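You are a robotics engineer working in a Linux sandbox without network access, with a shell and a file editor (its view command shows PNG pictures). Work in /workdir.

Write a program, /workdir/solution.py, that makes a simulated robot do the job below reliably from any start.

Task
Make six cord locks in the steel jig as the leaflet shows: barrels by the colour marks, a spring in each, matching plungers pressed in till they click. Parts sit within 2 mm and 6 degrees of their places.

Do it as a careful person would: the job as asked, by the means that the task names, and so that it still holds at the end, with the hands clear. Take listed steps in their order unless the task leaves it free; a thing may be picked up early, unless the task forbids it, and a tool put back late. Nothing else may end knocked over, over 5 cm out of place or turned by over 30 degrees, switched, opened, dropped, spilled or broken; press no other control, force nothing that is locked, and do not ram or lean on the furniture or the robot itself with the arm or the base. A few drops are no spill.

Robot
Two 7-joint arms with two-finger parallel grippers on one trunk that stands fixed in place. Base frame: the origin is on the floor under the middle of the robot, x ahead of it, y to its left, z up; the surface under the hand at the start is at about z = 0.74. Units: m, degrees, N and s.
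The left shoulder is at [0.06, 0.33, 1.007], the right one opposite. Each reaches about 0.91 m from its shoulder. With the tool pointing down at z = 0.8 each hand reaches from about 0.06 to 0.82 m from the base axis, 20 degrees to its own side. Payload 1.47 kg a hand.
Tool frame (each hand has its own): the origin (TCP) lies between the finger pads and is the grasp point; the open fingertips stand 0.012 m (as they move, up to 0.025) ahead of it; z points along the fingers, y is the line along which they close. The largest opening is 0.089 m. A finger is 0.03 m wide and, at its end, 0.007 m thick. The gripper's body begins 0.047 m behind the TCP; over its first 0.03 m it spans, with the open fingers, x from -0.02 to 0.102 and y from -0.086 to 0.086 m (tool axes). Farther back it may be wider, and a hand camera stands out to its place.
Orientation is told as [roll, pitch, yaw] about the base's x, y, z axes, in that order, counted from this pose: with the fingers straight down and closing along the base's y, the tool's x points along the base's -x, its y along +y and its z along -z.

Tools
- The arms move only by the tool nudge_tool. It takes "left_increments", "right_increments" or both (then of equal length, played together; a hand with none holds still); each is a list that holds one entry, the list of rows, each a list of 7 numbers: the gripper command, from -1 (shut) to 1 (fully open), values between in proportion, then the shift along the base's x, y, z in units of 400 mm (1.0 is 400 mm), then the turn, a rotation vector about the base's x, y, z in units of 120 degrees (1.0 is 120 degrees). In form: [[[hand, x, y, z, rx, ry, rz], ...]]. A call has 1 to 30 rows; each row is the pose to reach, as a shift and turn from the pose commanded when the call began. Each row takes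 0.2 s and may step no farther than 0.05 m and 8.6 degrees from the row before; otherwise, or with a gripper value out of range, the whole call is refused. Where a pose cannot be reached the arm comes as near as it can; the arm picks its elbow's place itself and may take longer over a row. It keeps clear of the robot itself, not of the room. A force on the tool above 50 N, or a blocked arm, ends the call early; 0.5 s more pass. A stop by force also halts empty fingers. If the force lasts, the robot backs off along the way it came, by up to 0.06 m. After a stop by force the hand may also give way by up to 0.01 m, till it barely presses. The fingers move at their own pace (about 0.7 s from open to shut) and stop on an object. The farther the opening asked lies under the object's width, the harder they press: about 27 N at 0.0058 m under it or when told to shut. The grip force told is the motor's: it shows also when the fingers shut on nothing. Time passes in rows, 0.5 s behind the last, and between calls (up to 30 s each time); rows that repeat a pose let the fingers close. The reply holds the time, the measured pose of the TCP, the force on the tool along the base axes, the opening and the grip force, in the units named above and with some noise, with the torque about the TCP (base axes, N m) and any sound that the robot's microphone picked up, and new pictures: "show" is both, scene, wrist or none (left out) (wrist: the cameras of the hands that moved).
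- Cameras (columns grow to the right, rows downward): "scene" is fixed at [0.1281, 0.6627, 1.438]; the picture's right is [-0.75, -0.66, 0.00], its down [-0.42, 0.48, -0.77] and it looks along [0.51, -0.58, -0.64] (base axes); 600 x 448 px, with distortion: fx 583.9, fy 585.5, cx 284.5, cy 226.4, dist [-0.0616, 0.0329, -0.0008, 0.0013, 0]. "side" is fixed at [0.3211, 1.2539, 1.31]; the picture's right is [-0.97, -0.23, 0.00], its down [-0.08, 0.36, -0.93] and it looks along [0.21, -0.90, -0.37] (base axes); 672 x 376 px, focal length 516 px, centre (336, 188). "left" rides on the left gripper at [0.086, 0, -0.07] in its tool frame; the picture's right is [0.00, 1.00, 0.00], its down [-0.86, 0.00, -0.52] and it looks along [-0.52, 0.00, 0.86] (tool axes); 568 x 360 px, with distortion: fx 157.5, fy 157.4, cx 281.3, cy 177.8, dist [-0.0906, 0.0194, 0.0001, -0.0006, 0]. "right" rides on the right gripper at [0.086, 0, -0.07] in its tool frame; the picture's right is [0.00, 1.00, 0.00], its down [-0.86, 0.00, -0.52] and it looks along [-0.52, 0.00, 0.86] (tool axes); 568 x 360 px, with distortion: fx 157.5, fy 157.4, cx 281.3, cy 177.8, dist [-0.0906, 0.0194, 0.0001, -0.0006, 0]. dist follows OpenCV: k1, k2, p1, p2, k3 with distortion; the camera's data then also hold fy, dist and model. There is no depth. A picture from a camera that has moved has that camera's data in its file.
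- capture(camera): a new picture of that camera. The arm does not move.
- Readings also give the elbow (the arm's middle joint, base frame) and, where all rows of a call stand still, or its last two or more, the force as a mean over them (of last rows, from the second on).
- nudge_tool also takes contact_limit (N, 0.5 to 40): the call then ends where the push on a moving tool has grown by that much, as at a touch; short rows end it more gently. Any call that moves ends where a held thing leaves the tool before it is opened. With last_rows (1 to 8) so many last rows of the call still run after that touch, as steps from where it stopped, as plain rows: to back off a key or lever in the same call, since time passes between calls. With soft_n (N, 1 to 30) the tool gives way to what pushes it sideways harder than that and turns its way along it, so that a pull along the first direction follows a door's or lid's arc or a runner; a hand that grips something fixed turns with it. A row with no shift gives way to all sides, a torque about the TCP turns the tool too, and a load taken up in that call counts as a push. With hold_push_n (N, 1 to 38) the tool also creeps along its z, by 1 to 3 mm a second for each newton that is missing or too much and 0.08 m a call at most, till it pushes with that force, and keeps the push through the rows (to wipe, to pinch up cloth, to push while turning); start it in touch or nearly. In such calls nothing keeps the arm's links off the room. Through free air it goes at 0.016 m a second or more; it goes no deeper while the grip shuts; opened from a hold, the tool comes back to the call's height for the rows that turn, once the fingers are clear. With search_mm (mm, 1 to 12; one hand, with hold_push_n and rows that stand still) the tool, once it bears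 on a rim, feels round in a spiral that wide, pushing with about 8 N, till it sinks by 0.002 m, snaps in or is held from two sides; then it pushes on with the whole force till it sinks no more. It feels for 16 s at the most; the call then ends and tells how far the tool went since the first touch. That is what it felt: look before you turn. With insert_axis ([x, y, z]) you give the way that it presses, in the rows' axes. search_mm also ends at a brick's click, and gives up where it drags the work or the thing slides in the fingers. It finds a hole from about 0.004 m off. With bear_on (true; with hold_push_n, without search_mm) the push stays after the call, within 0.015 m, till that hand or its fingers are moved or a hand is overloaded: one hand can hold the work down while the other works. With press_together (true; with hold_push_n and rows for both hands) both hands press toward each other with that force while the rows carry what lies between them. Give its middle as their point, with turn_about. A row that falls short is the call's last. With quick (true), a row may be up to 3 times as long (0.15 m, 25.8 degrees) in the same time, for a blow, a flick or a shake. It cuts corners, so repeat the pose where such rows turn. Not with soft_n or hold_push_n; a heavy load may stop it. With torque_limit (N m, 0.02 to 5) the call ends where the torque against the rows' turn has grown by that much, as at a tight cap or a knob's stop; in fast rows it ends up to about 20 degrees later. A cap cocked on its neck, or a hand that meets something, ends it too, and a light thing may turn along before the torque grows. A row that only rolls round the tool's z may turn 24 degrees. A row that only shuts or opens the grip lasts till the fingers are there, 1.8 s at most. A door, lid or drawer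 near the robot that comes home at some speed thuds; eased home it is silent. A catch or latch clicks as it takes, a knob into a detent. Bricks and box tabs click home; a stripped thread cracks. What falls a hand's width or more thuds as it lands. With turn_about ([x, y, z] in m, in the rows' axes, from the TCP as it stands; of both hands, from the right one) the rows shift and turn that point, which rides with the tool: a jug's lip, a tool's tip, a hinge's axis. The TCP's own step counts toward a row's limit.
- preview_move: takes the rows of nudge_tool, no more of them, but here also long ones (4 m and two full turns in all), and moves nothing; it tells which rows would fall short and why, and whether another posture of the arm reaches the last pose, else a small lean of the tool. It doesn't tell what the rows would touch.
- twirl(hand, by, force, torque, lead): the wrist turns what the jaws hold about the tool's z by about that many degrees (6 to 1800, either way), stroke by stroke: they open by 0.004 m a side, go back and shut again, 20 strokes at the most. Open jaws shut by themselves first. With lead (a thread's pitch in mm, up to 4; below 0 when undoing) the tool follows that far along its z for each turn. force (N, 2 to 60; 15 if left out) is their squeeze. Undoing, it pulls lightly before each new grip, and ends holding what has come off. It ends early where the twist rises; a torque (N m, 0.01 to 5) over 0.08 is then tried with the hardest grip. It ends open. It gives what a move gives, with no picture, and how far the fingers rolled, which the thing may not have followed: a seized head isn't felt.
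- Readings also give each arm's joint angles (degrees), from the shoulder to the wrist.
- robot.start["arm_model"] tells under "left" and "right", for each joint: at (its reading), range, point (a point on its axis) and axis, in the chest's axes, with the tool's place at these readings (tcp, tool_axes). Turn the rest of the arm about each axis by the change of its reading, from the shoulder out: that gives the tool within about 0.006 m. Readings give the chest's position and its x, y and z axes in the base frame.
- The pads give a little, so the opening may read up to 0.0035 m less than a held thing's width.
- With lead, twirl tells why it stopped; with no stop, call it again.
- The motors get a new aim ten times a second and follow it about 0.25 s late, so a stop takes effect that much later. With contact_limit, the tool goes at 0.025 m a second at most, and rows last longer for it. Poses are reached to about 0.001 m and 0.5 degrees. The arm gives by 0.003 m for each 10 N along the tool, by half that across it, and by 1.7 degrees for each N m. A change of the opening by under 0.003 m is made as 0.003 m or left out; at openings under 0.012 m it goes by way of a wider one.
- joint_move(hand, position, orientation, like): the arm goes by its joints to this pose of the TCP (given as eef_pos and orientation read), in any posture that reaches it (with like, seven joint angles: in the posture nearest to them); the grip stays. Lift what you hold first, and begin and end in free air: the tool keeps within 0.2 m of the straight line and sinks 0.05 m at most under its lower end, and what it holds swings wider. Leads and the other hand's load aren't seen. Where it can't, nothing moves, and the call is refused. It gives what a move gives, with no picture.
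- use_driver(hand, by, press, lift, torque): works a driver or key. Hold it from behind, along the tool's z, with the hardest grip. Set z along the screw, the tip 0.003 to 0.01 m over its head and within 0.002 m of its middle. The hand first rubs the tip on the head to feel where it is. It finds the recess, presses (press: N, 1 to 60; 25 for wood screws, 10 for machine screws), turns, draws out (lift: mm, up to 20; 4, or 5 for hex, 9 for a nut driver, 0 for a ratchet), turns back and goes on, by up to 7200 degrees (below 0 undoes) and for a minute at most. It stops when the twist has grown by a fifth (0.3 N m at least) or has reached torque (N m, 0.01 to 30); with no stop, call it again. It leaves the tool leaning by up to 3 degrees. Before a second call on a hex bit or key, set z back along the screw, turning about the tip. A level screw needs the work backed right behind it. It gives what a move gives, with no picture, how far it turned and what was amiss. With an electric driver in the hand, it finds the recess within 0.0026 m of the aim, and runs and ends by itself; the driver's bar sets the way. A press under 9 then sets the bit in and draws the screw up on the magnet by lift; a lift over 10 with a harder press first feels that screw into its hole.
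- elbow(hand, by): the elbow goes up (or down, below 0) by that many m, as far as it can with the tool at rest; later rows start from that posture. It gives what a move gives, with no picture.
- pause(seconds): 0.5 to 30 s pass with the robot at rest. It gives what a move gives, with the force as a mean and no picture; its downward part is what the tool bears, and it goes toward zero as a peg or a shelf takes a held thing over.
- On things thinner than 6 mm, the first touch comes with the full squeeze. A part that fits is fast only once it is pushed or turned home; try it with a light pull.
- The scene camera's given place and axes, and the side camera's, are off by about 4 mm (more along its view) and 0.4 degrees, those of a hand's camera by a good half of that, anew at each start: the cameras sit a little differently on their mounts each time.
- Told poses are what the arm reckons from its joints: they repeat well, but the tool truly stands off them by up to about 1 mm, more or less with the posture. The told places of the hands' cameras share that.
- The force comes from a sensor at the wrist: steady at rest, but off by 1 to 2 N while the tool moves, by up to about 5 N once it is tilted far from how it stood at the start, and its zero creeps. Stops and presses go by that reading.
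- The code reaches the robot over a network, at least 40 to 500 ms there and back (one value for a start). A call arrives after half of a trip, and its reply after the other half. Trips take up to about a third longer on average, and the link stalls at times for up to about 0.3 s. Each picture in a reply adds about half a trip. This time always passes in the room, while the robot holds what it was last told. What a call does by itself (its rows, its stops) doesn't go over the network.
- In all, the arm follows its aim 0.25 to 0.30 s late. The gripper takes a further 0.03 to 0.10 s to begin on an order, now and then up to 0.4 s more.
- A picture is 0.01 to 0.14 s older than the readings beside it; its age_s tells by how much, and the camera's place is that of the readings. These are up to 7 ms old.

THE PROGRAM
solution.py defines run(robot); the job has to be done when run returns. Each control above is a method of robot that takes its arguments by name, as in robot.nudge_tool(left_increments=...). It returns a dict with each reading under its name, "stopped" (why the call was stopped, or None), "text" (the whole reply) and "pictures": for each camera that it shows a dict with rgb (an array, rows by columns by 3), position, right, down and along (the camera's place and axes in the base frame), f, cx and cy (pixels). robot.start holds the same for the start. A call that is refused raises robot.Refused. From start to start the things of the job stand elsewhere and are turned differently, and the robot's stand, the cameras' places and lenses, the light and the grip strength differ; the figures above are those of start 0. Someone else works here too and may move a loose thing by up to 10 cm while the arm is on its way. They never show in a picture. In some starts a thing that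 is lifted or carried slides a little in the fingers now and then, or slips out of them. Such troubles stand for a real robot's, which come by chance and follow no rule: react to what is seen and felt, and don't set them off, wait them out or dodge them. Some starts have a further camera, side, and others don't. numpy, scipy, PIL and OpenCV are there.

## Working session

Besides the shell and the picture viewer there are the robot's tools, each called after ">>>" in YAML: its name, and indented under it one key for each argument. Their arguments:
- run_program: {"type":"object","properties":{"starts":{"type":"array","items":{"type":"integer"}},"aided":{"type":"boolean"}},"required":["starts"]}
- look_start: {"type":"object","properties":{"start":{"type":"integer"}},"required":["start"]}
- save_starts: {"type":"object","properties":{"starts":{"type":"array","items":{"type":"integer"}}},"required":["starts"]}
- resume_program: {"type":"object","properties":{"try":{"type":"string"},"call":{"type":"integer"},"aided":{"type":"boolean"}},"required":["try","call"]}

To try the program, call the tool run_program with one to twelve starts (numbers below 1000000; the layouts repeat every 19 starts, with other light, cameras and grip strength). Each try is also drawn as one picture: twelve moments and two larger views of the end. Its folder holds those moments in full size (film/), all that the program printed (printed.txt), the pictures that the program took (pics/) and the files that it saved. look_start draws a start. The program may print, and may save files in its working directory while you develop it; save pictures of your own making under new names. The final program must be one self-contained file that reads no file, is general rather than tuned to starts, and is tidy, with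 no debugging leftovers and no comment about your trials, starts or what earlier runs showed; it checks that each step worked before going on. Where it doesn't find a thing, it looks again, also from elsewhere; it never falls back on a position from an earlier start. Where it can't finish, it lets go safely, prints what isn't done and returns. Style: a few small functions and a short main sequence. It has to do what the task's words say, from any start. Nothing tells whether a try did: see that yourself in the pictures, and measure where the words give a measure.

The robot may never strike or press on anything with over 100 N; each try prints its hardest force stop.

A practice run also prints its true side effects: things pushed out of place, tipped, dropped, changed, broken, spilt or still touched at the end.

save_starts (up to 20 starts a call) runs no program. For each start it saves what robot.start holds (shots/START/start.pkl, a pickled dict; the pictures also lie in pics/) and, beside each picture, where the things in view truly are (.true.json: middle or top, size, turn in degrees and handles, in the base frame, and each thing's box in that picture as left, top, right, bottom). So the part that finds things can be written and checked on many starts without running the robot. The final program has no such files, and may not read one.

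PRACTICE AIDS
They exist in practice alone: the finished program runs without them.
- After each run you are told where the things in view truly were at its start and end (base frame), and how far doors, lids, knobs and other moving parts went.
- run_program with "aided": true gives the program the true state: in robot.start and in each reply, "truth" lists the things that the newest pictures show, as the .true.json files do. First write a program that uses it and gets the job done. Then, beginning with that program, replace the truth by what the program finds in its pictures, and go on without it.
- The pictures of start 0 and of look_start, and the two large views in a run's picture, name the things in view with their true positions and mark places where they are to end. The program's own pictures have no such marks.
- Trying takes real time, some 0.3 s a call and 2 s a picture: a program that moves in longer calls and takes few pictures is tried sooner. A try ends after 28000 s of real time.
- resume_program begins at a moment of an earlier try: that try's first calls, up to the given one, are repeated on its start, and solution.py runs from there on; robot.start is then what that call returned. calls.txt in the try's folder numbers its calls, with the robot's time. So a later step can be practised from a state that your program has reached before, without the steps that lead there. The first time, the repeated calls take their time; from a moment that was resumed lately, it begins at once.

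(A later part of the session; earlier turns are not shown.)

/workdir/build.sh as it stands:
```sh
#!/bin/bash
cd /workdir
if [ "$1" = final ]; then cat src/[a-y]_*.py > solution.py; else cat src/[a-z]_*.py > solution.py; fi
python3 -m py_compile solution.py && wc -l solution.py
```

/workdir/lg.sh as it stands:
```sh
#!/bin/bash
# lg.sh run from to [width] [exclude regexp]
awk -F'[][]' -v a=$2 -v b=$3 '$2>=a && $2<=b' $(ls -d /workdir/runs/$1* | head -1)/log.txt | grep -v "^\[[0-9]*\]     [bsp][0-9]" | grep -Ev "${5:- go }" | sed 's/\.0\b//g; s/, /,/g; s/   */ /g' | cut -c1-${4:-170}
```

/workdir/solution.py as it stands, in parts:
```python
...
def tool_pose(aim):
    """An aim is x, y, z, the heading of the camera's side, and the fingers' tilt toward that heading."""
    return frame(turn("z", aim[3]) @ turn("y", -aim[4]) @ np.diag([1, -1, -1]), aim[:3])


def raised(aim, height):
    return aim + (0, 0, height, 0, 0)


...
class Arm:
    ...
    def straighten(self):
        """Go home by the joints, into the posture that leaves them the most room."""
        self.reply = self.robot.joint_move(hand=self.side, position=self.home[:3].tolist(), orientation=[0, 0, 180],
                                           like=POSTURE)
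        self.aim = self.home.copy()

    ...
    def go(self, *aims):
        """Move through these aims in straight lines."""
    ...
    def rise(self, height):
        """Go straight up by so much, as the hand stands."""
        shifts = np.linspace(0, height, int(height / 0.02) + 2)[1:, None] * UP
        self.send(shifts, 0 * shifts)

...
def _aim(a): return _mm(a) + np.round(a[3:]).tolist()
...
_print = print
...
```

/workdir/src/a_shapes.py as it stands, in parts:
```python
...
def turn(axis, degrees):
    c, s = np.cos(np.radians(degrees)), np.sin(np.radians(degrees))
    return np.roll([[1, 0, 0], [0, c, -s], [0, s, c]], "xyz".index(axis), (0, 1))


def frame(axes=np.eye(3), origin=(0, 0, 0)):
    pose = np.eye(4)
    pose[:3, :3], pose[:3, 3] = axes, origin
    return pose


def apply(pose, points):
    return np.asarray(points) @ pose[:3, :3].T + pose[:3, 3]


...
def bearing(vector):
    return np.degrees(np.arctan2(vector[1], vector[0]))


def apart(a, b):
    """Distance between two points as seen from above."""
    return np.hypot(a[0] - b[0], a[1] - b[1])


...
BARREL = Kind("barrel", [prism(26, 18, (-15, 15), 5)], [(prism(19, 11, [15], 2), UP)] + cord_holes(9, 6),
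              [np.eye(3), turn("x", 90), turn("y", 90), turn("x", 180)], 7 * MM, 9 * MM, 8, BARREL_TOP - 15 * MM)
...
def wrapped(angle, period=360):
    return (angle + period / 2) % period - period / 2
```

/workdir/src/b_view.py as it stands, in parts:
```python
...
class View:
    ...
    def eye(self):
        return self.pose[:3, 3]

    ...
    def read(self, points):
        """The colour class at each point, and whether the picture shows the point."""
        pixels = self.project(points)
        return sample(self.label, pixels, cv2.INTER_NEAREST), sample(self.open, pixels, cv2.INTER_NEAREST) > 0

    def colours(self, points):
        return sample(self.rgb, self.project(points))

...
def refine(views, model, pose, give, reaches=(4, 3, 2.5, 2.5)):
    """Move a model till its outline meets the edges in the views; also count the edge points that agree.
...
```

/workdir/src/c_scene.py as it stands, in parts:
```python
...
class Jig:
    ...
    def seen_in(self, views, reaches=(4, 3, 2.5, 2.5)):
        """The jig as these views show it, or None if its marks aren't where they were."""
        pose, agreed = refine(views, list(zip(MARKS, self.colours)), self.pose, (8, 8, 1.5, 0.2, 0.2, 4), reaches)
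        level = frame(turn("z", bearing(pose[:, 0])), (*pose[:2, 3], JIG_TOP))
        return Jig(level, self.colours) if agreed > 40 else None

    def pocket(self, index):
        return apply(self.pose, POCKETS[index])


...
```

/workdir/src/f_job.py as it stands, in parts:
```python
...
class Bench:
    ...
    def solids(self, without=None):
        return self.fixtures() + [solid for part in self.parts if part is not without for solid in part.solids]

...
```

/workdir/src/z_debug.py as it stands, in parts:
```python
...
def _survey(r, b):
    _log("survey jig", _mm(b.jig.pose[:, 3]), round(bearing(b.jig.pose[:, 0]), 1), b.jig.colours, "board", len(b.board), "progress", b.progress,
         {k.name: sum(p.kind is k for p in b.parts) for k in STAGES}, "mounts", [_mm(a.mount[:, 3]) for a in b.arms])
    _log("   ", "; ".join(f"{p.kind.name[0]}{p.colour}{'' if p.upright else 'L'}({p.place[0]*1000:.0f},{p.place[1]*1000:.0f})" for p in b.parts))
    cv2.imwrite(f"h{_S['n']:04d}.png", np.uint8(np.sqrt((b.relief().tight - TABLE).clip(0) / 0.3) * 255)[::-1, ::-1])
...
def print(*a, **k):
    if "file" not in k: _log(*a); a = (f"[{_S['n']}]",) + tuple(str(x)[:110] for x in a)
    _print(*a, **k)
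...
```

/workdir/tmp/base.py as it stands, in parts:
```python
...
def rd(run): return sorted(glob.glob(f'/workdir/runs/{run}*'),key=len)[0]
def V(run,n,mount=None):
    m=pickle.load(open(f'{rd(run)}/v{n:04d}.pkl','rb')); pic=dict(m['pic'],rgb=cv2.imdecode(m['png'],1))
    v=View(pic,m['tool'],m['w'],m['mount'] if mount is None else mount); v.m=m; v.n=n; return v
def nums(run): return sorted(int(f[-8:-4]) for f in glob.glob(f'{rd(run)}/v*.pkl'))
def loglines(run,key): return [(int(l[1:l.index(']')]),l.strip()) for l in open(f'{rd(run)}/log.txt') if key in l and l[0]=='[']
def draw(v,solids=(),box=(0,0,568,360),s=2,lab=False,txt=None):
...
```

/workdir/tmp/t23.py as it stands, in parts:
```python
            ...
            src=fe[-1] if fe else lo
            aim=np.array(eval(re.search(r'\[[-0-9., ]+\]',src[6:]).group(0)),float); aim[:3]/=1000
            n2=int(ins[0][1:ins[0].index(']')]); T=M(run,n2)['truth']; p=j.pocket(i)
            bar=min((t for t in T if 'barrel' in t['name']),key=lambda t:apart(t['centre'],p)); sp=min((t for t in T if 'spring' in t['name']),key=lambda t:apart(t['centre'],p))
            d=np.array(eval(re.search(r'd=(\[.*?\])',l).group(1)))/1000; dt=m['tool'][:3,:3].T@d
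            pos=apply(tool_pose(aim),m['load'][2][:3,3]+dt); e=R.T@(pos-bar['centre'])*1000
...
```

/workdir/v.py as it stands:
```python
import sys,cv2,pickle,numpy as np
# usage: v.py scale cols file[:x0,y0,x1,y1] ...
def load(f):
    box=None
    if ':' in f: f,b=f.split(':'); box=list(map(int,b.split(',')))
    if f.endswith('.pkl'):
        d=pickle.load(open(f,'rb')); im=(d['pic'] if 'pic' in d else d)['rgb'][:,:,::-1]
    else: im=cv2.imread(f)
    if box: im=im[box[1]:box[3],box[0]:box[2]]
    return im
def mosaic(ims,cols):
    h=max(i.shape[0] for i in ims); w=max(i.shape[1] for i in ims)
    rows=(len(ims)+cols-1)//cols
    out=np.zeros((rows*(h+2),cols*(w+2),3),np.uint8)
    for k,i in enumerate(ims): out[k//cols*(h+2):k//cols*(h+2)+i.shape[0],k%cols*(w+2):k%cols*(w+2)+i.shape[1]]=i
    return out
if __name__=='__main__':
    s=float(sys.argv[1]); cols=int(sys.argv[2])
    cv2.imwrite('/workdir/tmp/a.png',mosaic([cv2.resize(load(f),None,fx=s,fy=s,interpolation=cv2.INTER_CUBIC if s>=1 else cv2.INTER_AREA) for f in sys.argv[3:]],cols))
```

```bash
cd /workdir; ./lg.sh 021_start0 316 341 190 "ring|straighten"; echo; grep -h "GO FAILED" runs/021*/log.txt | cut -c1-200; grep -h " ring " runs/021*/log.txt | awk '{print $3}' | sort -n | head -12 | tr '\n' ' '
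```

```text
[316] go l [697.4,137.3,853.8,11,-0] J [5,48,19,68,-15,67,36]
[318] go l [697.4,137.3,829.8,11,-0] J [5,49,18,70,-15,64,36]
[319] reply: ['heard: snap']
[319] lower f=22 short=20.4 [697.6,137.3,822.6,11,-0] F [-0.1,-0.2,0.4] stop w 0
[320] CHOOSE plunger2@[720.3,-112,760.8] up=[-0,0,1] yaw=89 q=0.87 left [718.7,-112,789.9,-1,30] cost 5.2 pocket 5
[321] go l [647.8,-111.2,842.1,-0,10] J [31,60,16,50,-22,65,47]
[323] go l [718.5,-111.5,818.3,-1,30] J [34,63,6,54,-33,43,56]
[324] seen plunger2@[720.1,-111.8,760.8] up=[0,-0,1] yaw=89 q=0.90 TRUE red plunger d=[0.9,0.8,0.2] yaw=-91 tilt=0
[325] go l [718.5,-111.8,819.3,-0,30] J [34,63,6,54,-33,43,56]
[326] lower f=4 short=0.7 [718.5,-111.8,790.6,-0,30] F [-0.1,1,1.8] w 34.8
[329] go l [599.9,252.1,856,11,10] J [-4,16,13,119,-13,36,30]
[330] in hand TRUE red plunger d=[1.1,1.1,0.5] yaw=-78 tilt=20 w 26
[330] inspect 5 -> 2 
[331] go l [669,265.9,836.2,12,30] J [5,24,0,118,-40,12,54]
[332] lower f=4 short=8.4 [669.2,265.9,821.6,12,30] F [-0.5,0.4,3] stop w 26
[333] lower f=4 short=8.3 [669.2,265.9,821.5,12,30] F [-0.6,0.4,2.1] stop w 26
[334] reply: ['the left tool went since the first touch: [0.0003,0.001,-0.0016]']
[334] feel short=3.8 [669.6,266.1,820,12,30]
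[335] reply: ['the left tool went since the first touch: [0.0005,0.0008,-0.0009]']
[335] feel short=2.8 [670.4,266.8,819,12,30]
[338] go l [599,251.6,842,12,10] J [-6,18,15,119,-14,35,32]
[339] Trouble: the plunger isn't to be seen in pocket 6

[202]    GO FAILED left ([569.1, -251.1, 821.1, -45.0, 30.0], [33.7, 55.1, 21.6, 73.3, -37.1, 27.0, 26.2]) -> [[569.1, -251.1, 856.0, -45.0, 30.0], [635.0, 147.7, 856.0, -56.0, 10.0], [635.0, 147.7, 8
[250]    GO FAILED left ([401.7, -18.6, 802.9, -45.0, 0.0], [11.8, 21.3, 34.4, 123.6, -18.4, 40.1, 13.3]) -> [[401.7, -18.6, 856.0, -45.0, 0.0], [628.3, 161.8, 856.0, -56.0, 0.0], [628.3, 161.8, 856.0
[162]    GO FAILED left ([552.7, 89.0, 809.9, -15.0, 0.0], [54.7, 30.7, -31.8, 108.0, 21.4, 47.7, -3.3]) -> [[552.7, 89.0, 856.0, -15.0, 0.0], [597.1, 217.0, 856.0, 73.0, 0.0], [597.1, 217.0, 856.0, 7
[327]    GO FAILED right ([462.0, -19.3, 798.6, -0.0, 50.0], [12.3, 20.9, 35.7, 135.4, -108.6, 45.5, 139.7]) -> [[462.0, -19.3, 856.0, -0.0, 50.0], [497.3, -20.0, 856.0, -0.0, -29.0], [497.3, -20.0, 8
[444]    GO FAILED right ([858.2, -263.3, 796.4, -39.0, 60.0], [33.4, 72.7, -40.3, 62.1, -37.0, 27.3, 98.8]) -> [[858.2, -263.3, 856.0, -39.0, 60.0], [390.3, -29.7, 856.0, 45.0, -19.0], [390.3, -29.7,
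-0.23 -0.03 0.05 0.11 0.13 0.15 0.16 0.23 0.44 0.46 0.47 0.48 
```

```bash
cd /workdir && cat > tmp/t31.py <<'EOF'
exec(open('/workdir/tmp/base.py').read())
# history of true poses near a place
run=sys.argv[1]; p=np.array([float(sys.argv[2]),float(sys.argv[3])])/1000; last=None
for n in nums(run):
    T=pickle.load(open(f'{rd(run)}/v{n:04d}.pkl','rb'))['truth'] or []
    s=[(t['name'][-7:],np.round(np.array(t['centre'])*1000).astype(int).tolist(),t['tilt']) for t in T if apart(t['centre'],p)<0.024 and 'jig' not in t['name'] and t['centre'][2]<0.805]
    key=[(a,c[2],round(t/3)) for a,c,t in s]
    if s and key!=last: print(n,s); last=key
EOF
python3 tmp/t31.py 021_start0 671 267; echo; python3 tmp/t31.py 021_start10 644 203
```

```text
157 [(' barrel', [671, 267, 765], 0)]
253 [(' barrel', [671, 267, 765], 0), (' spring', [670, 268, 769], 36)]
339 [(' barrel', [671, 267, 765], 0), (' spring', [670, 268, 769], 43)]
493 [(' barrel', [671, 267, 765], 0), (' spring', [670, 268, 769], 43), ('plunger', [675, 249, 787], 138)]

40 [(' barrel', [644, 205, 765], 0)]
175 [(' spring', [644, 205, 761], 0), (' barrel', [644, 205, 765], 0)]
329 [(' spring', [646, 204, 764], 19), (' barrel', [647, 203, 768], 19)]
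```

```bash
cd /workdir && ./lg.sh 021_start0 236 254 190 "straighten"; echo; ./lg.sh 021_start10 312 324 190 "ring|straighten"; grep -B1 -A1 " ring " runs/021*/log.txt | grep -A1 -E "ring (-|0\.[0-3])" | cut -c1-150 | sed 's/runs.021_//; s/log.txt//' | grep -v '^--'
```

```text
[236] go l [595.4,205.7,842,12,0] J [42,27,-32,107,18,51,13]
[237] ring 0.82 glint 69
[237] inspect 4 -> 2 TRUE larg spring d=[1.6,0.7,0] yaw=-105 tilt=0
[237] CHOOSE spring7@[625.7,-235.8,749] up=[0,0,1] yaw=0 q=0.64 left [625.3,-235.5,777.1,-45,30] cost 5.9 pocket 5
[238] go l [574.4,-184.5,842,-45,10] J [51,54,-11,60,11,57,-5]
[240] go l [625.3,-235.5,807.1,-45,30] J [52,61,-11,62,16,28,-8]
[241] seen spring7@[624.7,-236.8,749] up=[0,0,1] yaw=0 q=0.63 TRUE larg spring d=[1.3,0.8,0] yaw=-40 tilt=0
[242] go l [624.3,-236.5,807.1,-45,30] J [52,61,-11,62,16,28,-8]
[243] lower f=4 short=0 [624.3,-236.5,777.1,-45,30] F [-0.2,0.9,0.6] w 18.9
[246] go l [599.5,251.6,856,12,10] J [46,21,-39,118,15,37,10]
[247] in hand TRUE larg spring d=[0.7,0.4,0.3] yaw=17 tilt=20 w 10
[247] inspect 5 -> 1 
[248] go l [670.2,266.1,830.8,12,30] J [41,30,-32,120,20,7,8]
[249] lower f=4 short=0 [670.2,266.1,810.8,12,30] F [-0.7,0.4,1.9] w 10
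[252] go l [599.4,251.4,842,12,10] J [47,22,-39,119,17,35,9]
[253] ring 0.11 glint 56
[253] inspect 5 -> 2 TRUE larg spring d=[-0.4,1.7,8] yaw=24 tilt=36
[253] CHOOSE plunger4@[674.7,-53.4,760.8] up=[0,-0,1] yaw=89 q=0.86 left [678.9,-53.4,787.9,-1,10] cost 2.4 pocket 1
[254] go l [602.1,-52.4,842,-1,10] J [58,43,-29,84,18,50,26]

[313] go l [439.6,15.4,798.6,-90,10] J [-5,22,42,128,-13,30,-44]
[314] lower f=4 short=0.2 [439.6,15.4,767.8,-90,10] F [-0.3,-0.8,1.1] w 28.8
[316] CHOOSE plunger2@[853.2,38.6,748] up=[-0.84,0.51,0.19] yaw=-121 q=0.86 left [835.4,49.3,766.8,-31,60] cost 4 pocket None
[317] go l [819.3,58.9,842,-31,30] J [9,61,17,58,-12,33,-9]
[319] go l [835.4,49.4,796.8,-31,60] J [2,72,26,70,-16,-15,-17]
[320] seen plunger2@[852.2,39.4,747.8] up=[-0.82,0.54,0.19] yaw=-123 q=0.88 TRUE red plunger d=[-0.2,-0.4,0.2] yaw=-123 tilt=79
[321] go l [834.8,50.7,796.8,-33,60] J [-1,73,30,70,-19,-14,-18]
[322] reply: ['the left forearm leant on something,up to 58 N','hardest press of base,trunk or arm so far: 57 N','stops so far: 1','stopped in row 7 (left hand): the arm was blocked (forearm
[322] lower f=4 short=31 [844.2,53.8,797.5,-33,60] F [-0.3,-0.6,0] stop w 34.5
[323] reply: ['the left forearm leant on something,up to 58 N','hardest press of base,trunk or arm so far: 57 N','stops so far: 2','stopped in row 6 (left hand): the arm was blocked (forearm
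[323] lower f=4 short=41.9 [855.4,57.3,808.4,-33,60] F [-0.6,-0.3,0.1] stop w 34.5
[323] Trouble: the fingers met something on the way down to the plunger
[324] reply: ['the left forearm leant on something,up to 16 N','hardest press of base,trunk or arm so far: 57 N','stops so far: 2']
start0/:[253]    ring 0.11 glint 56
start0/-[253]    inspect 5 -> 2 TRUE larg spring d=[-0.4, 1.7, 8.0] yaw=24.0 tilt=36
start0/:[330]    ring -0.23 glint 61
start0/-[330]    inspect 5 -> 2 
start0/:[339]    ring -0.03 glint 65
start0/-[339]    inspect 5 -> 2 TRUE larg spring d=[-0.3, 1.9, 8.0] yaw=23.0 tilt=43
start0/:[417]    ring 0.05 glint 70
start0/-[417]    inspect 5 -> 2 
start0/:[425]    ring 0.13 glint 62
start0/-[425]    inspect 5 -> 2 TRUE larg spring d=[-1.1, 1.0, 8.0] yaw=22.0 tilt=43
start0/:[484]    ring 0.23 glint 47
start0/-[484]    inspect 5 -> 2 
start0/:[493]    ring 0.15 glint 50
start0/-[493]    inspect 5 -> 2 TRUE larg spring d=[-0.3, 0.5, 8.0] yaw=23.0 tilt=43
start25/:[300]    ring 0.16 glint 58
start25/-[300]    inspect 0 -> 2 
```

```bash
cd /workdir && cat > tmp/t32.py <<'EOF'
exec(open('/workdir/tmp/base.py').read())
rows=[]
for run in sys.argv[1:]:
    L=[l.strip() for l in open(f'{rd(run)}/log.txt')]; sv=[l for l in L if 'survey jig' in l][0]
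    a=re.search(r'jig (\[.*?\]) ([-0-9.]+) (\[.*?\])',sv); jig=Jig(frame(turn('z',float(a[2])),np.array(eval(a[1]))/1000),eval(a[3]))
    for k,l in enumerate(L):
        if 'in hand TRUE larg' in l and 'inspect' in L[k+1] and L[k+1].split()[-1]=='1':
            n=int(l[1:l.index(']')]); i=int(L[k+1].split()[2]); v=V(run,n); j=jig.seen_in([v]) ; jig=j
            pose=frame(j.pose[:3,:3],np.append(j.pocket(i)[:2],BARREL.seat))
            p,ag=refine([v],[(BARREL.solids[0],j.colours[i])],pose,(2,2,.01,.01,.01,3),(3,2.5,2.5))
            e=j.pose[:3,:3].T@(p[:3,3]-pose[:3,3])*1000
            rest=L[k+2:k+12]; ins=[x for x in rest if 'inspect' in x]; lo=[x for x in rest if 'lower' in x]
            if not ins or not lo: continue
            d=np.array(eval(re.search(r'd=(\[.*?\])',l).group(1))); dt=v.m['tool'][:3,:3].T@d
            T=v.m['truth']; bar=min((t for t in T if 'barrel' in t['name']),key=lambda t:apart(t['centre'],pose[:3,3])); te=j.pose[:3,:3].T@(np.array(bar['centre'])-pose[:3,3])*1000
            aim=eval(re.search(r'\[[-0-9., ]+\]',lo[0][6:]).group(0))
            rows.append((e[0],te[0],dt[1],te[1],dt[0]))
            w='tilt=0' not in ins[0]
            if w or abs(te[0]-dt[1]*np.sign(v.m['tool'][:3,1]@j.pose[:3,0]))>1.2: print(run,n,'head',round(wrapped(aim[3]-bearing(j.pose[:,0]))),'tilt',aim[4],'fit',e[:2],'true',te[:2],'inhand',dt,'feel',sum('feel' in x for x in rest),'WEDGE' if w else '')
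R=np.array(rows); print(len(R),R.mean(0),R.std(0),np.corrcoef(R[:,0],R[:,1])[0,1])
EOF
python3 tmp/t32.py $(cd runs; ls -d 021*)
```

```text
021_start0 247 head -90 tilt 30.0 fit [ 0.07 -0.17] true [ 0.71 -0.75] inhand [ 0.81 -0.25 -0.16] feel 0 WEDGE
021_start17 133 head 90 tilt 0.0 fit [-0.44  0.32] true [2.16 1.81] inhand [ 0.55 -0.48 -0.8 ] feel 0 
021_start17 185 head 90 tilt -0.0 fit [-0.51  0.49] true [ 2.46 -0.07] inhand [-0.09 -0.11 -0.1 ] feel 0 
021_start17 357 head -91 tilt 0.0 fit [ 0.07 -0.12] true [ 0.33 -1.2 ] inhand [ 0.72  0.72 -0.  ] feel 0 WEDGE
021_start18 147 head -90 tilt 0.0 fit [-0.27 -0.53] true [ 0.9  -0.73] inhand [-0.33  0.31 -0.1 ] feel 0 
021_start18 277 head -90 tilt 0.0 fit [0.06 0.4 ] true [-0.73 -1.16] inhand [ 0.08  0.29 -0.3 ] feel 0 WEDGE
021_start22 184 head -90 tilt 0.0 fit [-0.12 -0.53] true [ 0.94 -0.06] inhand [ 0.48  0.86 -0.  ] feel 0 
021_start24 181 head -90 tilt -0.0 fit [-0.1  -0.43] true [ 1.64 -1.68] inhand [2.46 0.46 0.4 ] feel 0 
021_start24 220 head -89 tilt 1.0 fit [-0.26 -0.31] true [ 1.14 -0.96] inhand [-0.27  0.33 -0.6 ] feel 0 
021_start26 215 head 90 tilt 30.0 fit [-0.31  0.03] true [0.75 1.19] inhand [ 1.1  -0.6   1.01] feel 0 
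021_start4 234 head 90 tilt 20.0 fit [0.57 0.39] true [-0.87 -1.01] inhand [ 0.77  0.71 -0.48] feel 0 
60 [-0.04  0.26  0.06  0.14  0.41] [0.25 0.73 0.44 0.88 0.76] -0.14121243720336724
```

```bash
cd /workdir && ./lg.sh 021_start17 357 364 170 "straighten"; ./lg.sh 021_start18 277 286 170 "straighten"; ./lg.sh 021_start17 133 140 170 "straighten"; grep -h "survey jig" runs/021_start17/log.txt | cut -c1-220
```

```text
[357] in hand TRUE larg spring d=[-0.2,-1,-0] yaw=-103 tilt=180 w 9.7
[357] inspect 5 -> 1 
[358] go l [712,114.9,826.3,-57,0] J [-6,63,50,59,-45,75,-20]
[359] lower f=4 short=0 [712,114.9,806.3,-57,0] F [0.6,0.6,0] w 9.7
[362] go l [664.3,186.5,842,-56,-0] J [-25,52,56,84,-45,69,-18]
[363] ring 0.68 glint 66
[363] inspect 5 -> 2 TRUE larg spring d=[0.7,-1.1,0] yaw=-96 tilt=180
[363] CHOOSE plunger4@[621.6,-146.6,760.8] up=[0,-0,1] yaw=93 q=0.89 right [621.6,-146.6,785.8,93,0] cost 0.7 pocket 1
[364] go l [380,470,960,0,-0] J [-139,42,126,138,-34,73,7]
[277] in hand TRUE larg spring d=[0.3,0,0.3] yaw=-91 tilt=179 w 9.5
[277] inspect 3 -> 1 
[278] go l [579,312,826.9,74,0] J [31,23,-31,116,16,45,64]
[279] lower f=4 short=0 [579,312,806.9,74,0] F [0.3,-0.4,-0.3] w 9.5
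[282] go l [554.7,229.6,842,74,0] J [39,18,-29,119,12,46,77]
[283] ring 0.68 glint 85
[283] inspect 3 -> 2 TRUE larg spring d=[0.1,0.8,0] yaw=-97 tilt=180
[283] CHOOSE spring7@[557,58,759] up=[0.97,-0.26,0] yaw=75 q=0.55 left [540.4,62.4,780.7,-15,60] cost 5.3 pocket None
[284] go l [486.9,76.8,842,-15,10] J [44,10,-13,130,-2,30,18]
[286] go l [540.4,62.4,810.7,-15,60] J [98,73,-70,143,-14,-51,80]
[133] in hand TRUE larg spring d=[-0.7,0.2,0.8] yaw=-97 tilt=0 w 9.9
[133] inspect 0 -> 1 
[134] go r [528.1,-9.6,826.5,124,0] J [-3,36,43,103,-30,53,-70]
[135] lower f=4 short=0 [528.1,-9.6,806.5,124,0] F [0.2,0.3,0.2] w 9.9
[138] go r [575.7,-81.1,842,124,0] J [-10,35,42,100,-27,56,-80]
[139] ring 0.64 glint 45
[139] inspect 0 -> 2 TRUE larg spring d=[0.5,1.7,0] yaw=-101 tilt=0
[139] CHOOSE spring7@[452.8,-18.5,749] up=[0,0,1] yaw=0 q=0.79 left [452.8,-18.5,772.9,-45,0] cost 0.2 pocket 1
[140] go r [380,-470,960,0,0] J [-50,-25,24,141,12,63,-34]
[22] survey jig [624.1, 48.4, 760.0] 33.5 [2, 4, 3, 4, 3, 2] board 1 progress [0, 0, 0, 0, 0, 0] {'barrel': 6, 'spring': 7, 'plunger': 6} mounts [[-4.7, -0.3, 1.4], [-0.8, -0.9, 2.9]]
[224] survey jig [624.2, 48.8, 760.0] 33.6 [2, 4, 3, 4, 3, 2] board 1 progress [2, 2, 2, 2, 1, 1] {'barrel': 0, 'spring': 3, 'plunger': 6} mounts [[-5.2, -0.7, 0.8], [-1.1, -0.9, 2.7]]
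[272] survey jig [624.1, 48.6, 760.0] 33.6 [2, 4, 3, 4, 3, 2] board 1 progress [2, 2, 2, 2, 1, 1] {'barrel': 0, 'spring': 1, 'plunger': 6} mounts [[-5.0, -0.6, 1.1], [-1.3, -0.8, 2.9]]
[302] survey jig [623.9, 48.4, 760.0] 33.7 [2, 4, 3, 4, 3, 2] board 1 progress [2, 2, 2, 2, 1, 1] {'barrel': 0, 'spring': 3, 'plunger': 6} mounts [[-4.8, -0.7, 1.0], [-1.1, -0.5, 3.2]]
```

```bash
cd /workdir && ./lg.sh 021_start25 246 312 170 "straighten| go |survey"; python3 tmp/t31.py 021_start25 611 231; echo;  ./lg.sh 021_start22 312 324 170 "straighten|survey"
```

```text
[247] reply: ['heard: snap']
[247] lower f=22 short=20.7 [611.2,186.3,822.9,-0,0] F [-0.9,-0.7,2.4] stop w 0
[248] CHOOSE plunger2@[668.4,-155.1,760.9] up=[0,-0,1] yaw=90 q=0.83 left [668.4,-153.5,790.1,-90,30] cost 6.8 pocket 0
[252] seen plunger2@[669.6,-154.7,767.8] up=[0,0,1] yaw=90 q=0.87 TRUE red plunger d=[-1.6,-0.3,-6.8] yaw=-90 tilt=0
[254] lower f=4 short=0 [669.6,-152.6,797.1,-90,30] F [1.3,0,0] w 26.8
[258] in hand TRUE red plunger d=[-0,2.1,-6.3] yaw=-90 tilt=20 w 18
[258] ring 0.62 glint 108
[258] inspect 0 -> 2 
[260] lower f=4 short=9.1 [612.2,232.5,821.5,-90,30] F [1.2,0.1,1.2] stop w 18
[261] lower f=4 short=9.1 [612.2,232.5,821.5,-90,30] F [1.1,0,1.1] stop w 18
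[262] reply: ['the left tool went since the first touch: [-0.007,-0.0025,-0.0013]']
[262] feel short=5.5 [606.6,230,820.9,-90,30]
[263] reply: ['the left tool went since the first touch: [0.0061,-0.0003,-0.0015]']
[263] feel short=4.1 [611.3,229.8,819.5,-90,30]
[263] Trouble: the plunger stops 4.1 mm short of its seat
[267] lower f=4 short=5.6 [438.5,21.6,788,-45,30] F [1.5,-0.6,0] stop w 18
[268] lower f=4 short=5.6 [438.5,21.6,788,-45,30] F [1.6,-0.5,0.4] stop w 18
[290] CHOOSE plunger2@[437.2,23.2,753.7] up=[0,-0,1] yaw=132 q=0.85 left [437.2,23.2,778.7,-48,0] cost 0.6 pocket 0
[294] seen plunger2@[438.1,23.9,754] up=[-0,0,1] yaw=135 q=0.88 TRUE red plunger d=[-0.1,-0.9,0] yaw=-44 tilt=0
[296] lower f=4 short=0 [438.1,23.9,779,-45,0] F [0.5,-0.4,0] w 26.8
[300] in hand TRUE red plunger d=[-0.3,-0.2,-0.3] yaw=-89 tilt=1 w 18
[300] ring 0.16 glint 58
[300] inspect 0 -> 2 
[302] lower f=4 short=18.3 [611.6,231.1,826.1,-90,-0] F [0.2,-0.3,0.7] stop w 18
[303] lower f=4 short=18.3 [611.8,231.1,826.1,-90,-0] F [0.2,-0.3,0.4] stop w 18
[304] reply: ['the left tool went since the first touch: [0.0036,0.0019,-0.0081]','stopped in row 3 (left hand): it sank and bears again,or is held from two sides; the co
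[304] feel short=8.3 [615.9,231.8,819.1,-90,-0]
[305] reply: ['the left tool went since the first touch: [-0.0066,0.0004,-0.0073]','stopped in row 3 (left hand): it sank and bears again,or is held from two sides; the c
[305] feel short=0.5 [611.4,232.3,811.3,-90,-0]
[309] inspect 0 -> 3 TRUE red plunger d=[-0.4,0.3,1] yaw=-90 tilt=0
40 [(' barrel', [611, 230, 765], 0)]
143 [(' barrel', [611, 231, 765], 0), (' spring', [611, 230, 761], 0)]
274 [(' barrel', [611, 230, 769], 28), (' spring', [611, 230, 765], 28)]
309 [(' barrel', [611, 231, 765], 0), (' spring', [611, 231, 761], 0), ('plunger', [611, 231, 786], 0)]
318 [(' barrel', [611, 231, 765], 0), (' spring', [611, 231, 761], 0), ('plunger', [611, 231, 785], 0)]

[312] seen plunger3@[653.4,-207.3,767.8] up=[-0,-0,1] yaw=89 q=0.91 TRUE yellplunger d=[-0.4,0.3,-6.8] yaw=-89 tilt=0
[313] go l [653.5,-202.2,820,-91,40] J [17,73,42,50,-6,43,-62]
[314] lower f=4 short=0 [653.5,-202.2,796.7,-91,40] F [1.1,-0.1,0.7] w 26.7
[317] go l [467.6,275.7,856,-5,10] J [-5,-7,13,148,2,29,1]
[318] in hand TRUE yellplunger d=[-3.7,-0.3,-6.2] yaw=-3 tilt=30 w 18
[318] ring 0.82 glint 57
[318] inspect 2 -> 2 
[319] go l [534.4,269.4,835.6,-5,41] J [-27,13,42,155,27,-28,-23]
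[320] lower f=4 short=9.4 [534.4,269.4,822,-5,41] F [1.2,0.5,1.4] stop w 18
[321] lower f=4 short=9.3 [534.4,269.4,821.9,-5,41] F [0.9,0.5,2.3] stop w 18
[322] reply: ['the left tool went since the first touch: [0.0053,0.0007,-0.0002]']
[322] feel short=6.3 [539.7,269.9,821.9,-5,41]
[323] reply: ['the left tool went since the first touch: [0.0012,0.0013,-0.001]']
[323] feel short=5.9 [540.8,270.8,821.5,-5,41]
[323] Trouble: the plunger stops 5.9 mm short of its seat
```

```bash
cd /workdir && for r in 0:62 4:170 17:280 18:192 18:287 27:333; do s=${r%:*}; n=${r#*:}; echo "== $s"; ./lg.sh 021_start$s $((n-9)) $n 150 "straighten| go |survey|ring|inspect|in hand"; done; ./lg.sh 021_start22 324 430 200 "straighten| go |ring|inspect|in hand|lower|reply"; grep -A1 "survey jig" runs/021_start22/log.txt | grep -v survey | cut -c1-200 | tail -4
```

```text
== 0
[54] CHOOSE barrel3@[684.4,430.8,754.9] up=[0,0,1] yaw=105 q=0.89 left [684.4,430.8,777.4,-75,0] cost 1.1 pocket 2
[58] seen plunger3@[684.6,429.6,754] up=[-0,-0,-1] yaw=100 q=0.36 TRUE blueplunger d=[-8.6,-482.6,7] yaw=-91 tilt=0
[58] seen plunger3@[694.4,440.8,751.8] up=[0.49,0.85,0.19] yaw=60 q=0.00 TRUE blueplunger d=[-18.4,-493.8,9.2] yaw=-91 tilt=0
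[58] seen barrel3@[683.7,431.8,754.9] up=[-0,-0,1] yaw=108 q=0.93 TRUE blue barrel d=[19.3,46.2,0.1] yaw=-97 tilt=0
[60] lower f=4 short=0 [683.7,431.8,777.4,-72,-0] F [0.1,0,0.4] w 27.2
[62] Trouble: the fingers shut to 0 mm on the barrel
== 4
[168] lower f=4 short=0 [517.9,-130.6,772.9,30,-0] F [-0.4,-0.5,0.3] w 18.3
== 17
[278] lower f=4 short=0 [469.1,36.7,772.9,-30,-0] F [0.3,0.4,0.4] w 19.1
== 18
[190] lower f=4 short=0 [551.7,28.1,786.9,0,0] F [0.3,-0.5,-0.1] w 19.3
== 18
[279] lower f=4 short=0 [579,312,806.9,74,0] F [0.3,-0.4,-0.3] w 9.5
== 27
[326] reply: ['heard: snap']
[326] lower f=22 short=20.2 [561.1,148.2,822.4,-0,0] F [-0.4,-0.2,1.5] stop w 0
[327] CHOOSE plunger2@[664.4,-52.4,747.8] up=[0.43,-0.88,0.19] yaw=26 q=0.87 right [674,-48.2,767.9,26,10] cost 20.4 pocket None
[333] seen plunger2@[654.4,-42.4,751.8] up=[-0.69,0.69,0.19] yaw=135 q=0.00 TRUE red plunger d=[22.6,82.4,-3.8] yaw=31 tilt=79
[333] seen plunger2@[654.4,-42.4,751.8] up=[-0.69,0.69,0.19] yaw=135 q=0.00 TRUE red plunger d=[22.6,82.4,-3.8] yaw=31 tilt=79
[333] seen plunger2@[654.4,-62.4,754] up=[0,-0,-1] yaw=90 q=0.00 TRUE red plunger d=[22.6,102.4,-6] yaw=31 tilt=79
[333] Trouble: the plunger isn't where it seemed to be
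[350] CHOOSE plunger3@[435.4,23.4,753.6] up=[-0,-0,1] yaw=132 q=0.89 left [435.4,23.4,778.6,-48,0] cost 0 pocket 2
[354] seen plunger3@[435.9,23.8,753.7] up=[-0,-0,1] yaw=135 q=0.89 TRUE yellplunger d=[0.1,-0.8,0.3] yaw=-45 tilt=0
[371] CHOOSE plunger2@[657.9,38.1,747.5] up=[-0.96,0.21,0.19] yaw=-102 q=0.85 left [640.7,41.9,768.2,-12,50] cost 4 pocket None
[375] seen plunger2@[658.3,38.2,747.8] up=[-0.95,0.23,0.19] yaw=-103 q=0.89 TRUE yellplunger d=[-118.3,230.8,37.2] yaw=-5 tilt=0
[383] CHOOSE plunger2@[440.3,20.2,753.7] up=[-0.01,0,1] yaw=-135 q=0.89 left [440.2,20.3,778.7,45,0] cost 0.7 pocket 5
[387] seen plunger2@[440.4,20.4,753.9] up=[0,-0,1] yaw=45 q=0.89 TRUE red plunger d=[11.6,255.6,31.1] yaw=-6 tilt=0
[404] CHOOSE nothing
[404] Trouble: no plunger is in sight that a hand can take
[426] CHOOSE plunger3@[605.7,-150.3,761] up=[0,0,1] yaw=93 q=0.88 left [605.8,-151.8,789.6,-87,20] cost 3.7 pocket 4
[430] seen plunger3@[606,-149.3,760.8] up=[-0,0,1] yaw=91 q=0.90 TRUE yellplunger d=[-66,418.3,24.2] yaw=-5 tilt=0
--
[350]     p3(435,23); p2L(658,38)
--
[426]     p3(606,-150); s7(212,-182); s7L(769,-462)
```

```bash
cd /workdir && cat > tmp/exp5.py <<'EOF'

def run(robot):
    arm = Arm(robot, "left"); out = []
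    for wrist, heading, tilt in (((0.38, 0.55), 35, 80), ((0.38, 0.55), 35, 68), ((0.40, 0.55), 0, 70), ((0.42, 0.55), -30, 72), ((0.55, 0.6), 30, 68), ((0.55, 0.58), -10, 70), ((0.38, 0.5), 80, 72)):
        arm.go(raised(arm.aim, 0.95 - arm.aim[2])); arm.go(arm.home); arm.straighten()
        aim = np.array([wrist[0] + 0.25 * np.cos(np.radians(heading)), wrist[1] + 0.25 * np.sin(np.radians(heading)), 0.95, heading, tilt])
        try:
            arm.go(aim); z = 0.74 - 0.2468 * np.cos(np.radians(tilt)) + 0.076 + 0.085
            arm.go(raised(aim, z - 0.95))
            while arm.aim[2] > 0.765:
                last = arm.reply; arm.go(raised(arm.aim, -0.003))
                if "leant" in arm.reply["text"]: break
        except Trouble as t: _print(str(t)[:60])
        out.append((arm.tool, arm.reply["left_joint angles"], arm.reply["left_elbow"], last["left_joint angles"]))
        _print(_aim(arm.aim), arm.reply["left_joint angles"], [l[:50] for l in arm.reply["text"].split("\n") if "leant" in l])
        arm.rise(0.05)
    _pk.dump((out, robot.start["arm_model"]["left"]), open("w.pkl", "wb"))
EOF
./build.sh && cat tmp/exp5.py >> solution.py
```

```text
1269 solution.py
```

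>>> run_program:
  starts: [2]

```text
start 2: the program crashed; ended at 12 s after 6 calls; force stops 0; side effects: none; picture: runs/022_start2/film.png
truly, at the start (base frame, m): steel lock jig middle [0.606, 0.165, 0.75], turned 151.0 degrees; red flat barrel middle [0.623, 0.347, 0.755], turned -141.0 degrees; blue flat barrel middle [0.567, 0.376, 0.755], turned -91.0 degrees; large lock spring middle [0.473, 0.008, 0.749], turned -175.0 degrees; yellow flat barrel middle [0.503, 0.399, 0.755], turned 119.0 degrees; large lock spring middle [0.463, -0.127, 0.749], turned 93.0 degrees; blue flat barrel middle [0.683, 0.305, 0.755], turned -24.0 degrees; large lock spring middle [0.37, -0.079, 0.749], turned -72.0 degrees; yellow flat barrel middle [0.708, 0.465, 0.755], turned 129.0 degrees; large lock spring middle [0.401, -0.14, 0.749], turned -7.0 degrees; red flat barrel middle [0.572, 0.318, 0.755], turned -97.0 degrees; large lock spring middle [0.385, -0.252, 0.749], turned 36.0 degrees; red flat plunger middle [0.668, -0.155, 0.761], turned -90.0 degrees; blue flat plunger middle [0.622, -0.097, 0.761], turned -90.0 degrees; yellow flat plunger middle [0.727, -0.311, 0.748], turned 180.0 degrees; blue flat plunger middle [0.622, -0.213, 0.761], turned -90.0 degrees
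truly, at the end (base frame, m): steel lock jig middle [0.606, 0.165, 0.75], turned 151.0 degrees; red flat barrel middle [0.623, 0.347, 0.755], turned -141.0 degrees; blue flat barrel middle [0.567, 0.376, 0.755], turned -91.0 degrees; large lock spring middle [0.473, 0.008, 0.749], turned -175.0 degrees; yellow flat barrel middle [0.503, 0.399, 0.755], turned 119.0 degrees; large lock spring middle [0.463, -0.127, 0.749], turned 93.0 degrees; blue flat barrel middle [0.683, 0.305, 0.755], turned -24.0 degrees; large lock spring middle [0.37, -0.079, 0.749], turned -72.0 degrees; yellow flat barrel middle [0.708, 0.465, 0.755], turned 129.0 degrees; large lock spring middle [0.401, -0.14, 0.749], turned -7.0 degrees; red flat barrel middle [0.572, 0.318, 0.755], turned -97.0 degrees; large lock spring middle [0.385, -0.252, 0.749], turned 36.0 degrees; red flat plunger middle [0.668, -0.155, 0.761], turned -90.0 degrees; blue flat plunger middle [0.622, -0.097, 0.761], turned -90.0 degrees; yellow flat plunger middle [0.727, -0.311, 0.748], turned 180.0 degrees; blue flat plunger middle [0.622, -0.213, 0.761], turned -90.0 degrees
the hand fell short of its aim
Traceback (most recent call last):
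  File "solution.py", line 1283, in run
    out.append((arm.tool, arm.reply["left_joint angles"], arm.reply["left_elbow"], last["left_joint angles"]))
                                                                                   ^^^^
UnboundLocalError: cannot access local variable 'last' where it is not associated with a value
```

```bash
cd /workdir && grep "GO FAILED" runs/022_start2/log.txt | cut -c1-700
```

```text
[0]    GO FAILED left ([584.8, 693.4, 950.0, 34.0, 80.0], [30.9, 36.5, -68.0, 124.7, 174.6, 40.6, -142.7]) -> [[584.8, 693.4, 858.1, 35.0, 80.0]] at [584.8, 693.4, 915.9, 35.0, 79.0] [1.2, 79.3, -144.6] [41.7, 77.9, -80.1, 125.9, 175.0, 47.2, -100.4] asp_force: 0.1|right_joint angles: [78.4, -35.4, -45.9, 123.9, -24.8, 83.1, -138.5]|right_elbow: [0.0689, -0.4751, 1.2669]|left joints allow a turn about the tool's z of: [110.0, -290.0]|chest position: [-0.0002, -0.0001, 1.0071]|chest axes: [[1.0, -0.0001, 0.0], [0.0001, 1.0, 0.0], [0.0, 0.0, 1.0]]
```

```bash
cd /workdir && cat > tmp/exp5.py <<'EOF'

def run(robot):
    arm = Arm(robot, "left"); out = []
    for wrist, heading, tilt in (((0.42, 0.55), 31, 75), ((0.42, 0.55), 31, 66), ((0.42, 0.55), 0, 70), ((0.42, 0.55), -30, 74), ((0.56, 0.62), 30, 68), ((0.56, 0.58), -10, 70), ((0.38, 0.52), 80, 74)):
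        aim = np.array([wrist[0] + 0.25 * np.cos(np.radians(heading)), wrist[1] + 0.25 * np.sin(np.radians(heading)), 0.93, heading, tilt])
        try:
            euler = Rotation.from_matrix(tool_pose(aim)[:3, :3] @ np.diag([-1, 1, -1])).as_euler("xyz", degrees=True)
            arm.reply = robot.joint_move(hand="left", position=aim[:3].tolist(), orientation=euler.tolist(), like=[30, 50, 0, 90, 0, -30, 0]); arm.aim = aim.copy()
            z = 0.74 - 0.2468 * np.cos(np.radians(tilt)) + 0.076 + 0.085
            arm.go(raised(aim, z - 0.93))
            while arm.aim[2] > 0.765:
                arm.go(raised(arm.aim, -0.003))
                if "leant" in arm.reply["text"]: break
        except (Trouble, robot.Refused) as t: _print(str(t)[:60])
        out.append((arm.tool, arm.reply["left_joint angles"], arm.reply["left_elbow"]))
        _print(_aim(arm.aim), arm.reply["left_joint angles"], [l[:50] for l in arm.reply["text"].split("\n") if "leant" in l])
        arm.rise(0.97 - arm.aim[2])
    _pk.dump((out, robot.start["arm_model"]["left"]), open("w.pkl", "wb"))
EOF
./build.sh && cat tmp/exp5.py >> solution.py
```

```text
1269 solution.py
```

>>> run_program:
  starts: [2]

```text
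start 2: the program ran to its end; ended at 147 s after 122 calls; force stops 0; side effects: none; picture: runs/023_start2/film.png
truly, at the start (base frame, m): steel lock jig middle [0.606, 0.165, 0.75], turned 151.0 degrees; red flat barrel middle [0.623, 0.347, 0.755], turned -141.0 degrees; blue flat barrel middle [0.567, 0.376, 0.755], turned -91.0 degrees; large lock spring middle [0.473, 0.008, 0.749], turned -175.0 degrees; yellow flat barrel middle [0.503, 0.399, 0.755], turned 119.0 degrees; large lock spring middle [0.463, -0.127, 0.749], turned 93.0 degrees; blue flat barrel middle [0.683, 0.305, 0.755], turned -24.0 degrees; large lock spring middle [0.37, -0.079, 0.749], turned -72.0 degrees; yellow flat barrel middle [0.708, 0.465, 0.755], turned 129.0 degrees; large lock spring middle [0.401, -0.14, 0.749], turned -7.0 degrees; red flat barrel middle [0.572, 0.318, 0.755], turned -97.0 degrees; large lock spring middle [0.385, -0.252, 0.749], turned 36.0 degrees; red flat plunger middle [0.668, -0.155, 0.761], turned -90.0 degrees; blue flat plunger middle [0.622, -0.097, 0.761], turned -90.0 degrees; yellow flat plunger middle [0.727, -0.311, 0.748], turned 180.0 degrees; blue flat plunger middle [0.622, -0.213, 0.761], turned -90.0 degrees
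truly, at the end (base frame, m): steel lock jig middle [0.606, 0.165, 0.75], turned 151.0 degrees; red flat barrel middle [0.623, 0.347, 0.755], turned -141.0 degrees; blue flat barrel middle [0.567, 0.376, 0.755], turned -91.0 degrees; large lock spring middle [0.473, 0.008, 0.749], turned -175.0 degrees; yellow flat barrel middle [0.503, 0.399, 0.755], turned 119.0 degrees; large lock spring middle [0.463, -0.127, 0.749], turned 93.0 degrees; blue flat barrel middle [0.683, 0.305, 0.755], turned -24.0 degrees; large lock spring middle [0.37, -0.079, 0.749], turned -72.0 degrees; yellow flat barrel middle [0.708, 0.465, 0.755], turned 129.0 degrees; large lock spring middle [0.401, -0.14, 0.749], turned -7.0 degrees; red flat barrel middle [0.572, 0.318, 0.755], turned -97.0 degrees; large lock spring middle [0.385, -0.252, 0.749], turned 36.0 degrees; red flat plunger middle [0.668, -0.155, 0.761], turned -90.0 degrees; blue flat plunger middle [0.622, -0.097, 0.761], turned -90.0 degrees; yellow flat plunger middle [0.727, -0.311, 0.748], turned 180.0 degrees; blue flat plunger middle [0.622, -0.213, 0.761], turned -90.0 degrees
the hand fell short of its aim
[634.3, 678.8, 790.2, 32.0, 74.0] [-7.1, 65.6, -29.9, 110.5, 3.2, -63.8, 27.6] []
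the hand fell short of its aim
[634.5, 678.7, 775.5, 30.0, 66.0] [-10.2, 60.6, -28.4, 112.1, -7.1, -55.4, 28.2] []
the hand fell short of its aim
[670.0, 550.0, 779.9, -1.0, 68.0] [-16.1, 61.0, -21.2, 107.5, -34.8, -66.4, 24.3] []
[636.5, 425.0, 788.0, -30.0, 74.0] [-15.3, 64.4, -20.3, 104.5, -56.2, -81.9, 21.1] ['the left wrist leant on something, up to 6 N']
the hand fell short of its aim
[776.5, 745.1, 772.9, 30.0, 68.0] [-18.8, 81.9, -31.0, 61.4, -11.8, -30.4, 41.0] ['the left wrist leant on something, up to 8 N']
[806.5, 536.7, 775.8, -10.0, 70.0] [-22.8, 84.0, -19.0, 50.5, -55.4, -49.4, 52.2] ['the left wrist leant on something, up to 5 N']
[424.1, 766.2, 786.5, 81.0, 74.0] [7.4, 67.4, -36.7, 125.3, 56.4, -46.8, 24.9] ['the left wrist leant on something, up to 19 N']
```

```bash
cd /workdir && cat > tmp/fk.py <<'EOF'
exec(open('/workdir/tmp/base.py').read())
def fk(model,J):
    T=np.eye(4); pts=[]; axs=[]
    for at,p,a,j in zip(model['at'],model['point'],model['axis'],J):
        p=np.array(p); a=np.array(a); pts.append(apply(T,p)+(0,0,1.007)); axs.append(T[:3,:3]@a)
        R=Rotation.from_rotvec(a/np.linalg.norm(a)*(j-at),degrees=True).as_matrix(); T=T@frame(R,p-R@p)
    return np.array(pts),np.array(axs),apply(T,model['tcp'])+(0,0,1.007)
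out,model=pickle.load(open('/workdir/runs/023_start2/w.pkl','rb'))
if __name__=='__main__':
  for tool,J,el in out:
    P,A,t=fk(model,J); print('wrist',P[5]*1000,'axis6',A[5],'fore',A[4],'J7pt',P[6][2].round(3),'tcp err',((t-tool[:3,3])*1000).round(0))
  for J in ([-1,73,30,70,-19,-14,-18],):
    P,A,t=fk(model,J); print(P[3:]*1000,A[4:6],t)
  import glob
  # lowest wrist places that touched nothing
  m={s:pickle.load(open('/workdir/shots/0/start.pkl','rb'))['arm_model'][k] for s,k in (('l','left'),('r','right'))}
  for f in sorted(glob.glob('/workdir/runs/021*/log.txt')):
    for l in open(f):
        a=re.search(r'go (.) (\[.*?\]) J (\[.*\])',l)
        if a and eval(a[2])[4]>=50:
            P,A,t=fk(m[a[1]],eval(a[3])); aim=np.array(eval(a[2]))
            if P[5][2]<0.875: 
                T=tool_pose((*aim[:3]/1000,*aim[3:])); print(f[18:25],l[:6],aim,'wrist',(P[5]*1000).round(),'in tool',(apply(np.linalg.inv(T),P[5])*1000).round())
EOF
python3 tmp/fk.py | head -36
```

```text
wrist [399.63 573.41 792.32] axis6 [-0.36  0.82  0.45] fore [ 0.04 -0.47  0.88] J7pt 0.831 tcp err [0. 0. 0.]
wrist [398.28 583.63 817.05] axis6 [-0.27  0.86  0.43] fore [ 0.01 -0.45  0.89] J7pt 0.838 tcp err [-0. -0. -0.]
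wrist [416.19 584.23 806.78] axis6 [0.16 0.91 0.38] fore [-0.07 -0.38  0.92] J7pt 0.835 tcp err [ 0.  0. -1.]
wrist [426.32 575.29 787.69] axis6 [0.54 0.76 0.35] fore [-0.07 -0.37  0.93] J7pt 0.829 tcp err [ 0.  0. -0.]
wrist [535.69 663.86 812.7 ] axis6 [-0.16  0.78  0.61] fore [-0.4  -0.61  0.68] J7pt 0.83 tcp err [ 0. -0. -0.]
wrist [573.79 640.39 815.13] axis6 [0.37 0.56 0.74] fore [-0.56 -0.51  0.66] J7pt 0.826 tcp err [-0. -1. -1.]
wrist [349.09 519.49 788.91] axis6 [-0.88  0.27  0.4 ] fore [ 0.22 -0.52  0.83] J7pt 0.828 tcp err [ 0.  0. -0.]
[[ 353.88  308.91 1049.21]
 [ 612.85  165.71  860.21]
 [ 612.85  165.71  860.21]
 [ 726.48  120.44  875.28]] [[-0.57  0.46  0.68]
 [ 0.39  0.88 -0.27]] [0.84 0.05 0.8 ]
start10 [319]  [835.4  49.4 796.8 -31.   60. ] wrist [610. 158. 859.] in tool [ -71.   23. -247.]
start10 [321]  [834.8  50.7 796.8 -33.   60. ] wrist [613. 166. 860.] in tool [ -69.   24. -247.]
start17 [450]  [385.4  -4.7 796.4 -45.   60. ] wrist [207. 174. 855.] in tool [ -76.   -1. -248.]
start17 [452]  [384.1  -3.8 796.4 -45.   60. ] wrist [207. 174. 855.] in tool [ -75.   -1. -246.]
start17 [497]  [385.1 -34.3 796.1  45.   60. ] wrist [ 236. -234.  862.] in tool [ -66.   36. -246.]
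start17 [499]  [384.7 -34.6 796.1  45.   60. ] wrist [ 236. -234.  862.] in tool [ -65.   36. -246.]
start18 [447]  [814.8  33.5 796.6  27.   60. ] wrist [600. -97. 856.] in tool [ -74.   19. -246.]
start18 [449]  [816.   33.7 796.6  27.   60. ] wrist [ 606. -100.  861.] in tool [ -68.   24. -247.]
start22 [227]  [473.2  80.8 796.7 -30.   60. ] wrist [247. 189. 857.] in tool [ -72.   19. -247.]
start4/ [484]  [465.  -5. 796. -44.  60.] wrist [265. 141. 864.] in tool [ -64.   34. -247.]
start4/ [486]  [464.2  -4.3 796.  -44.   60. ] wrist [265. 141. 864.] in tool [ -64.   34. -246.]
```

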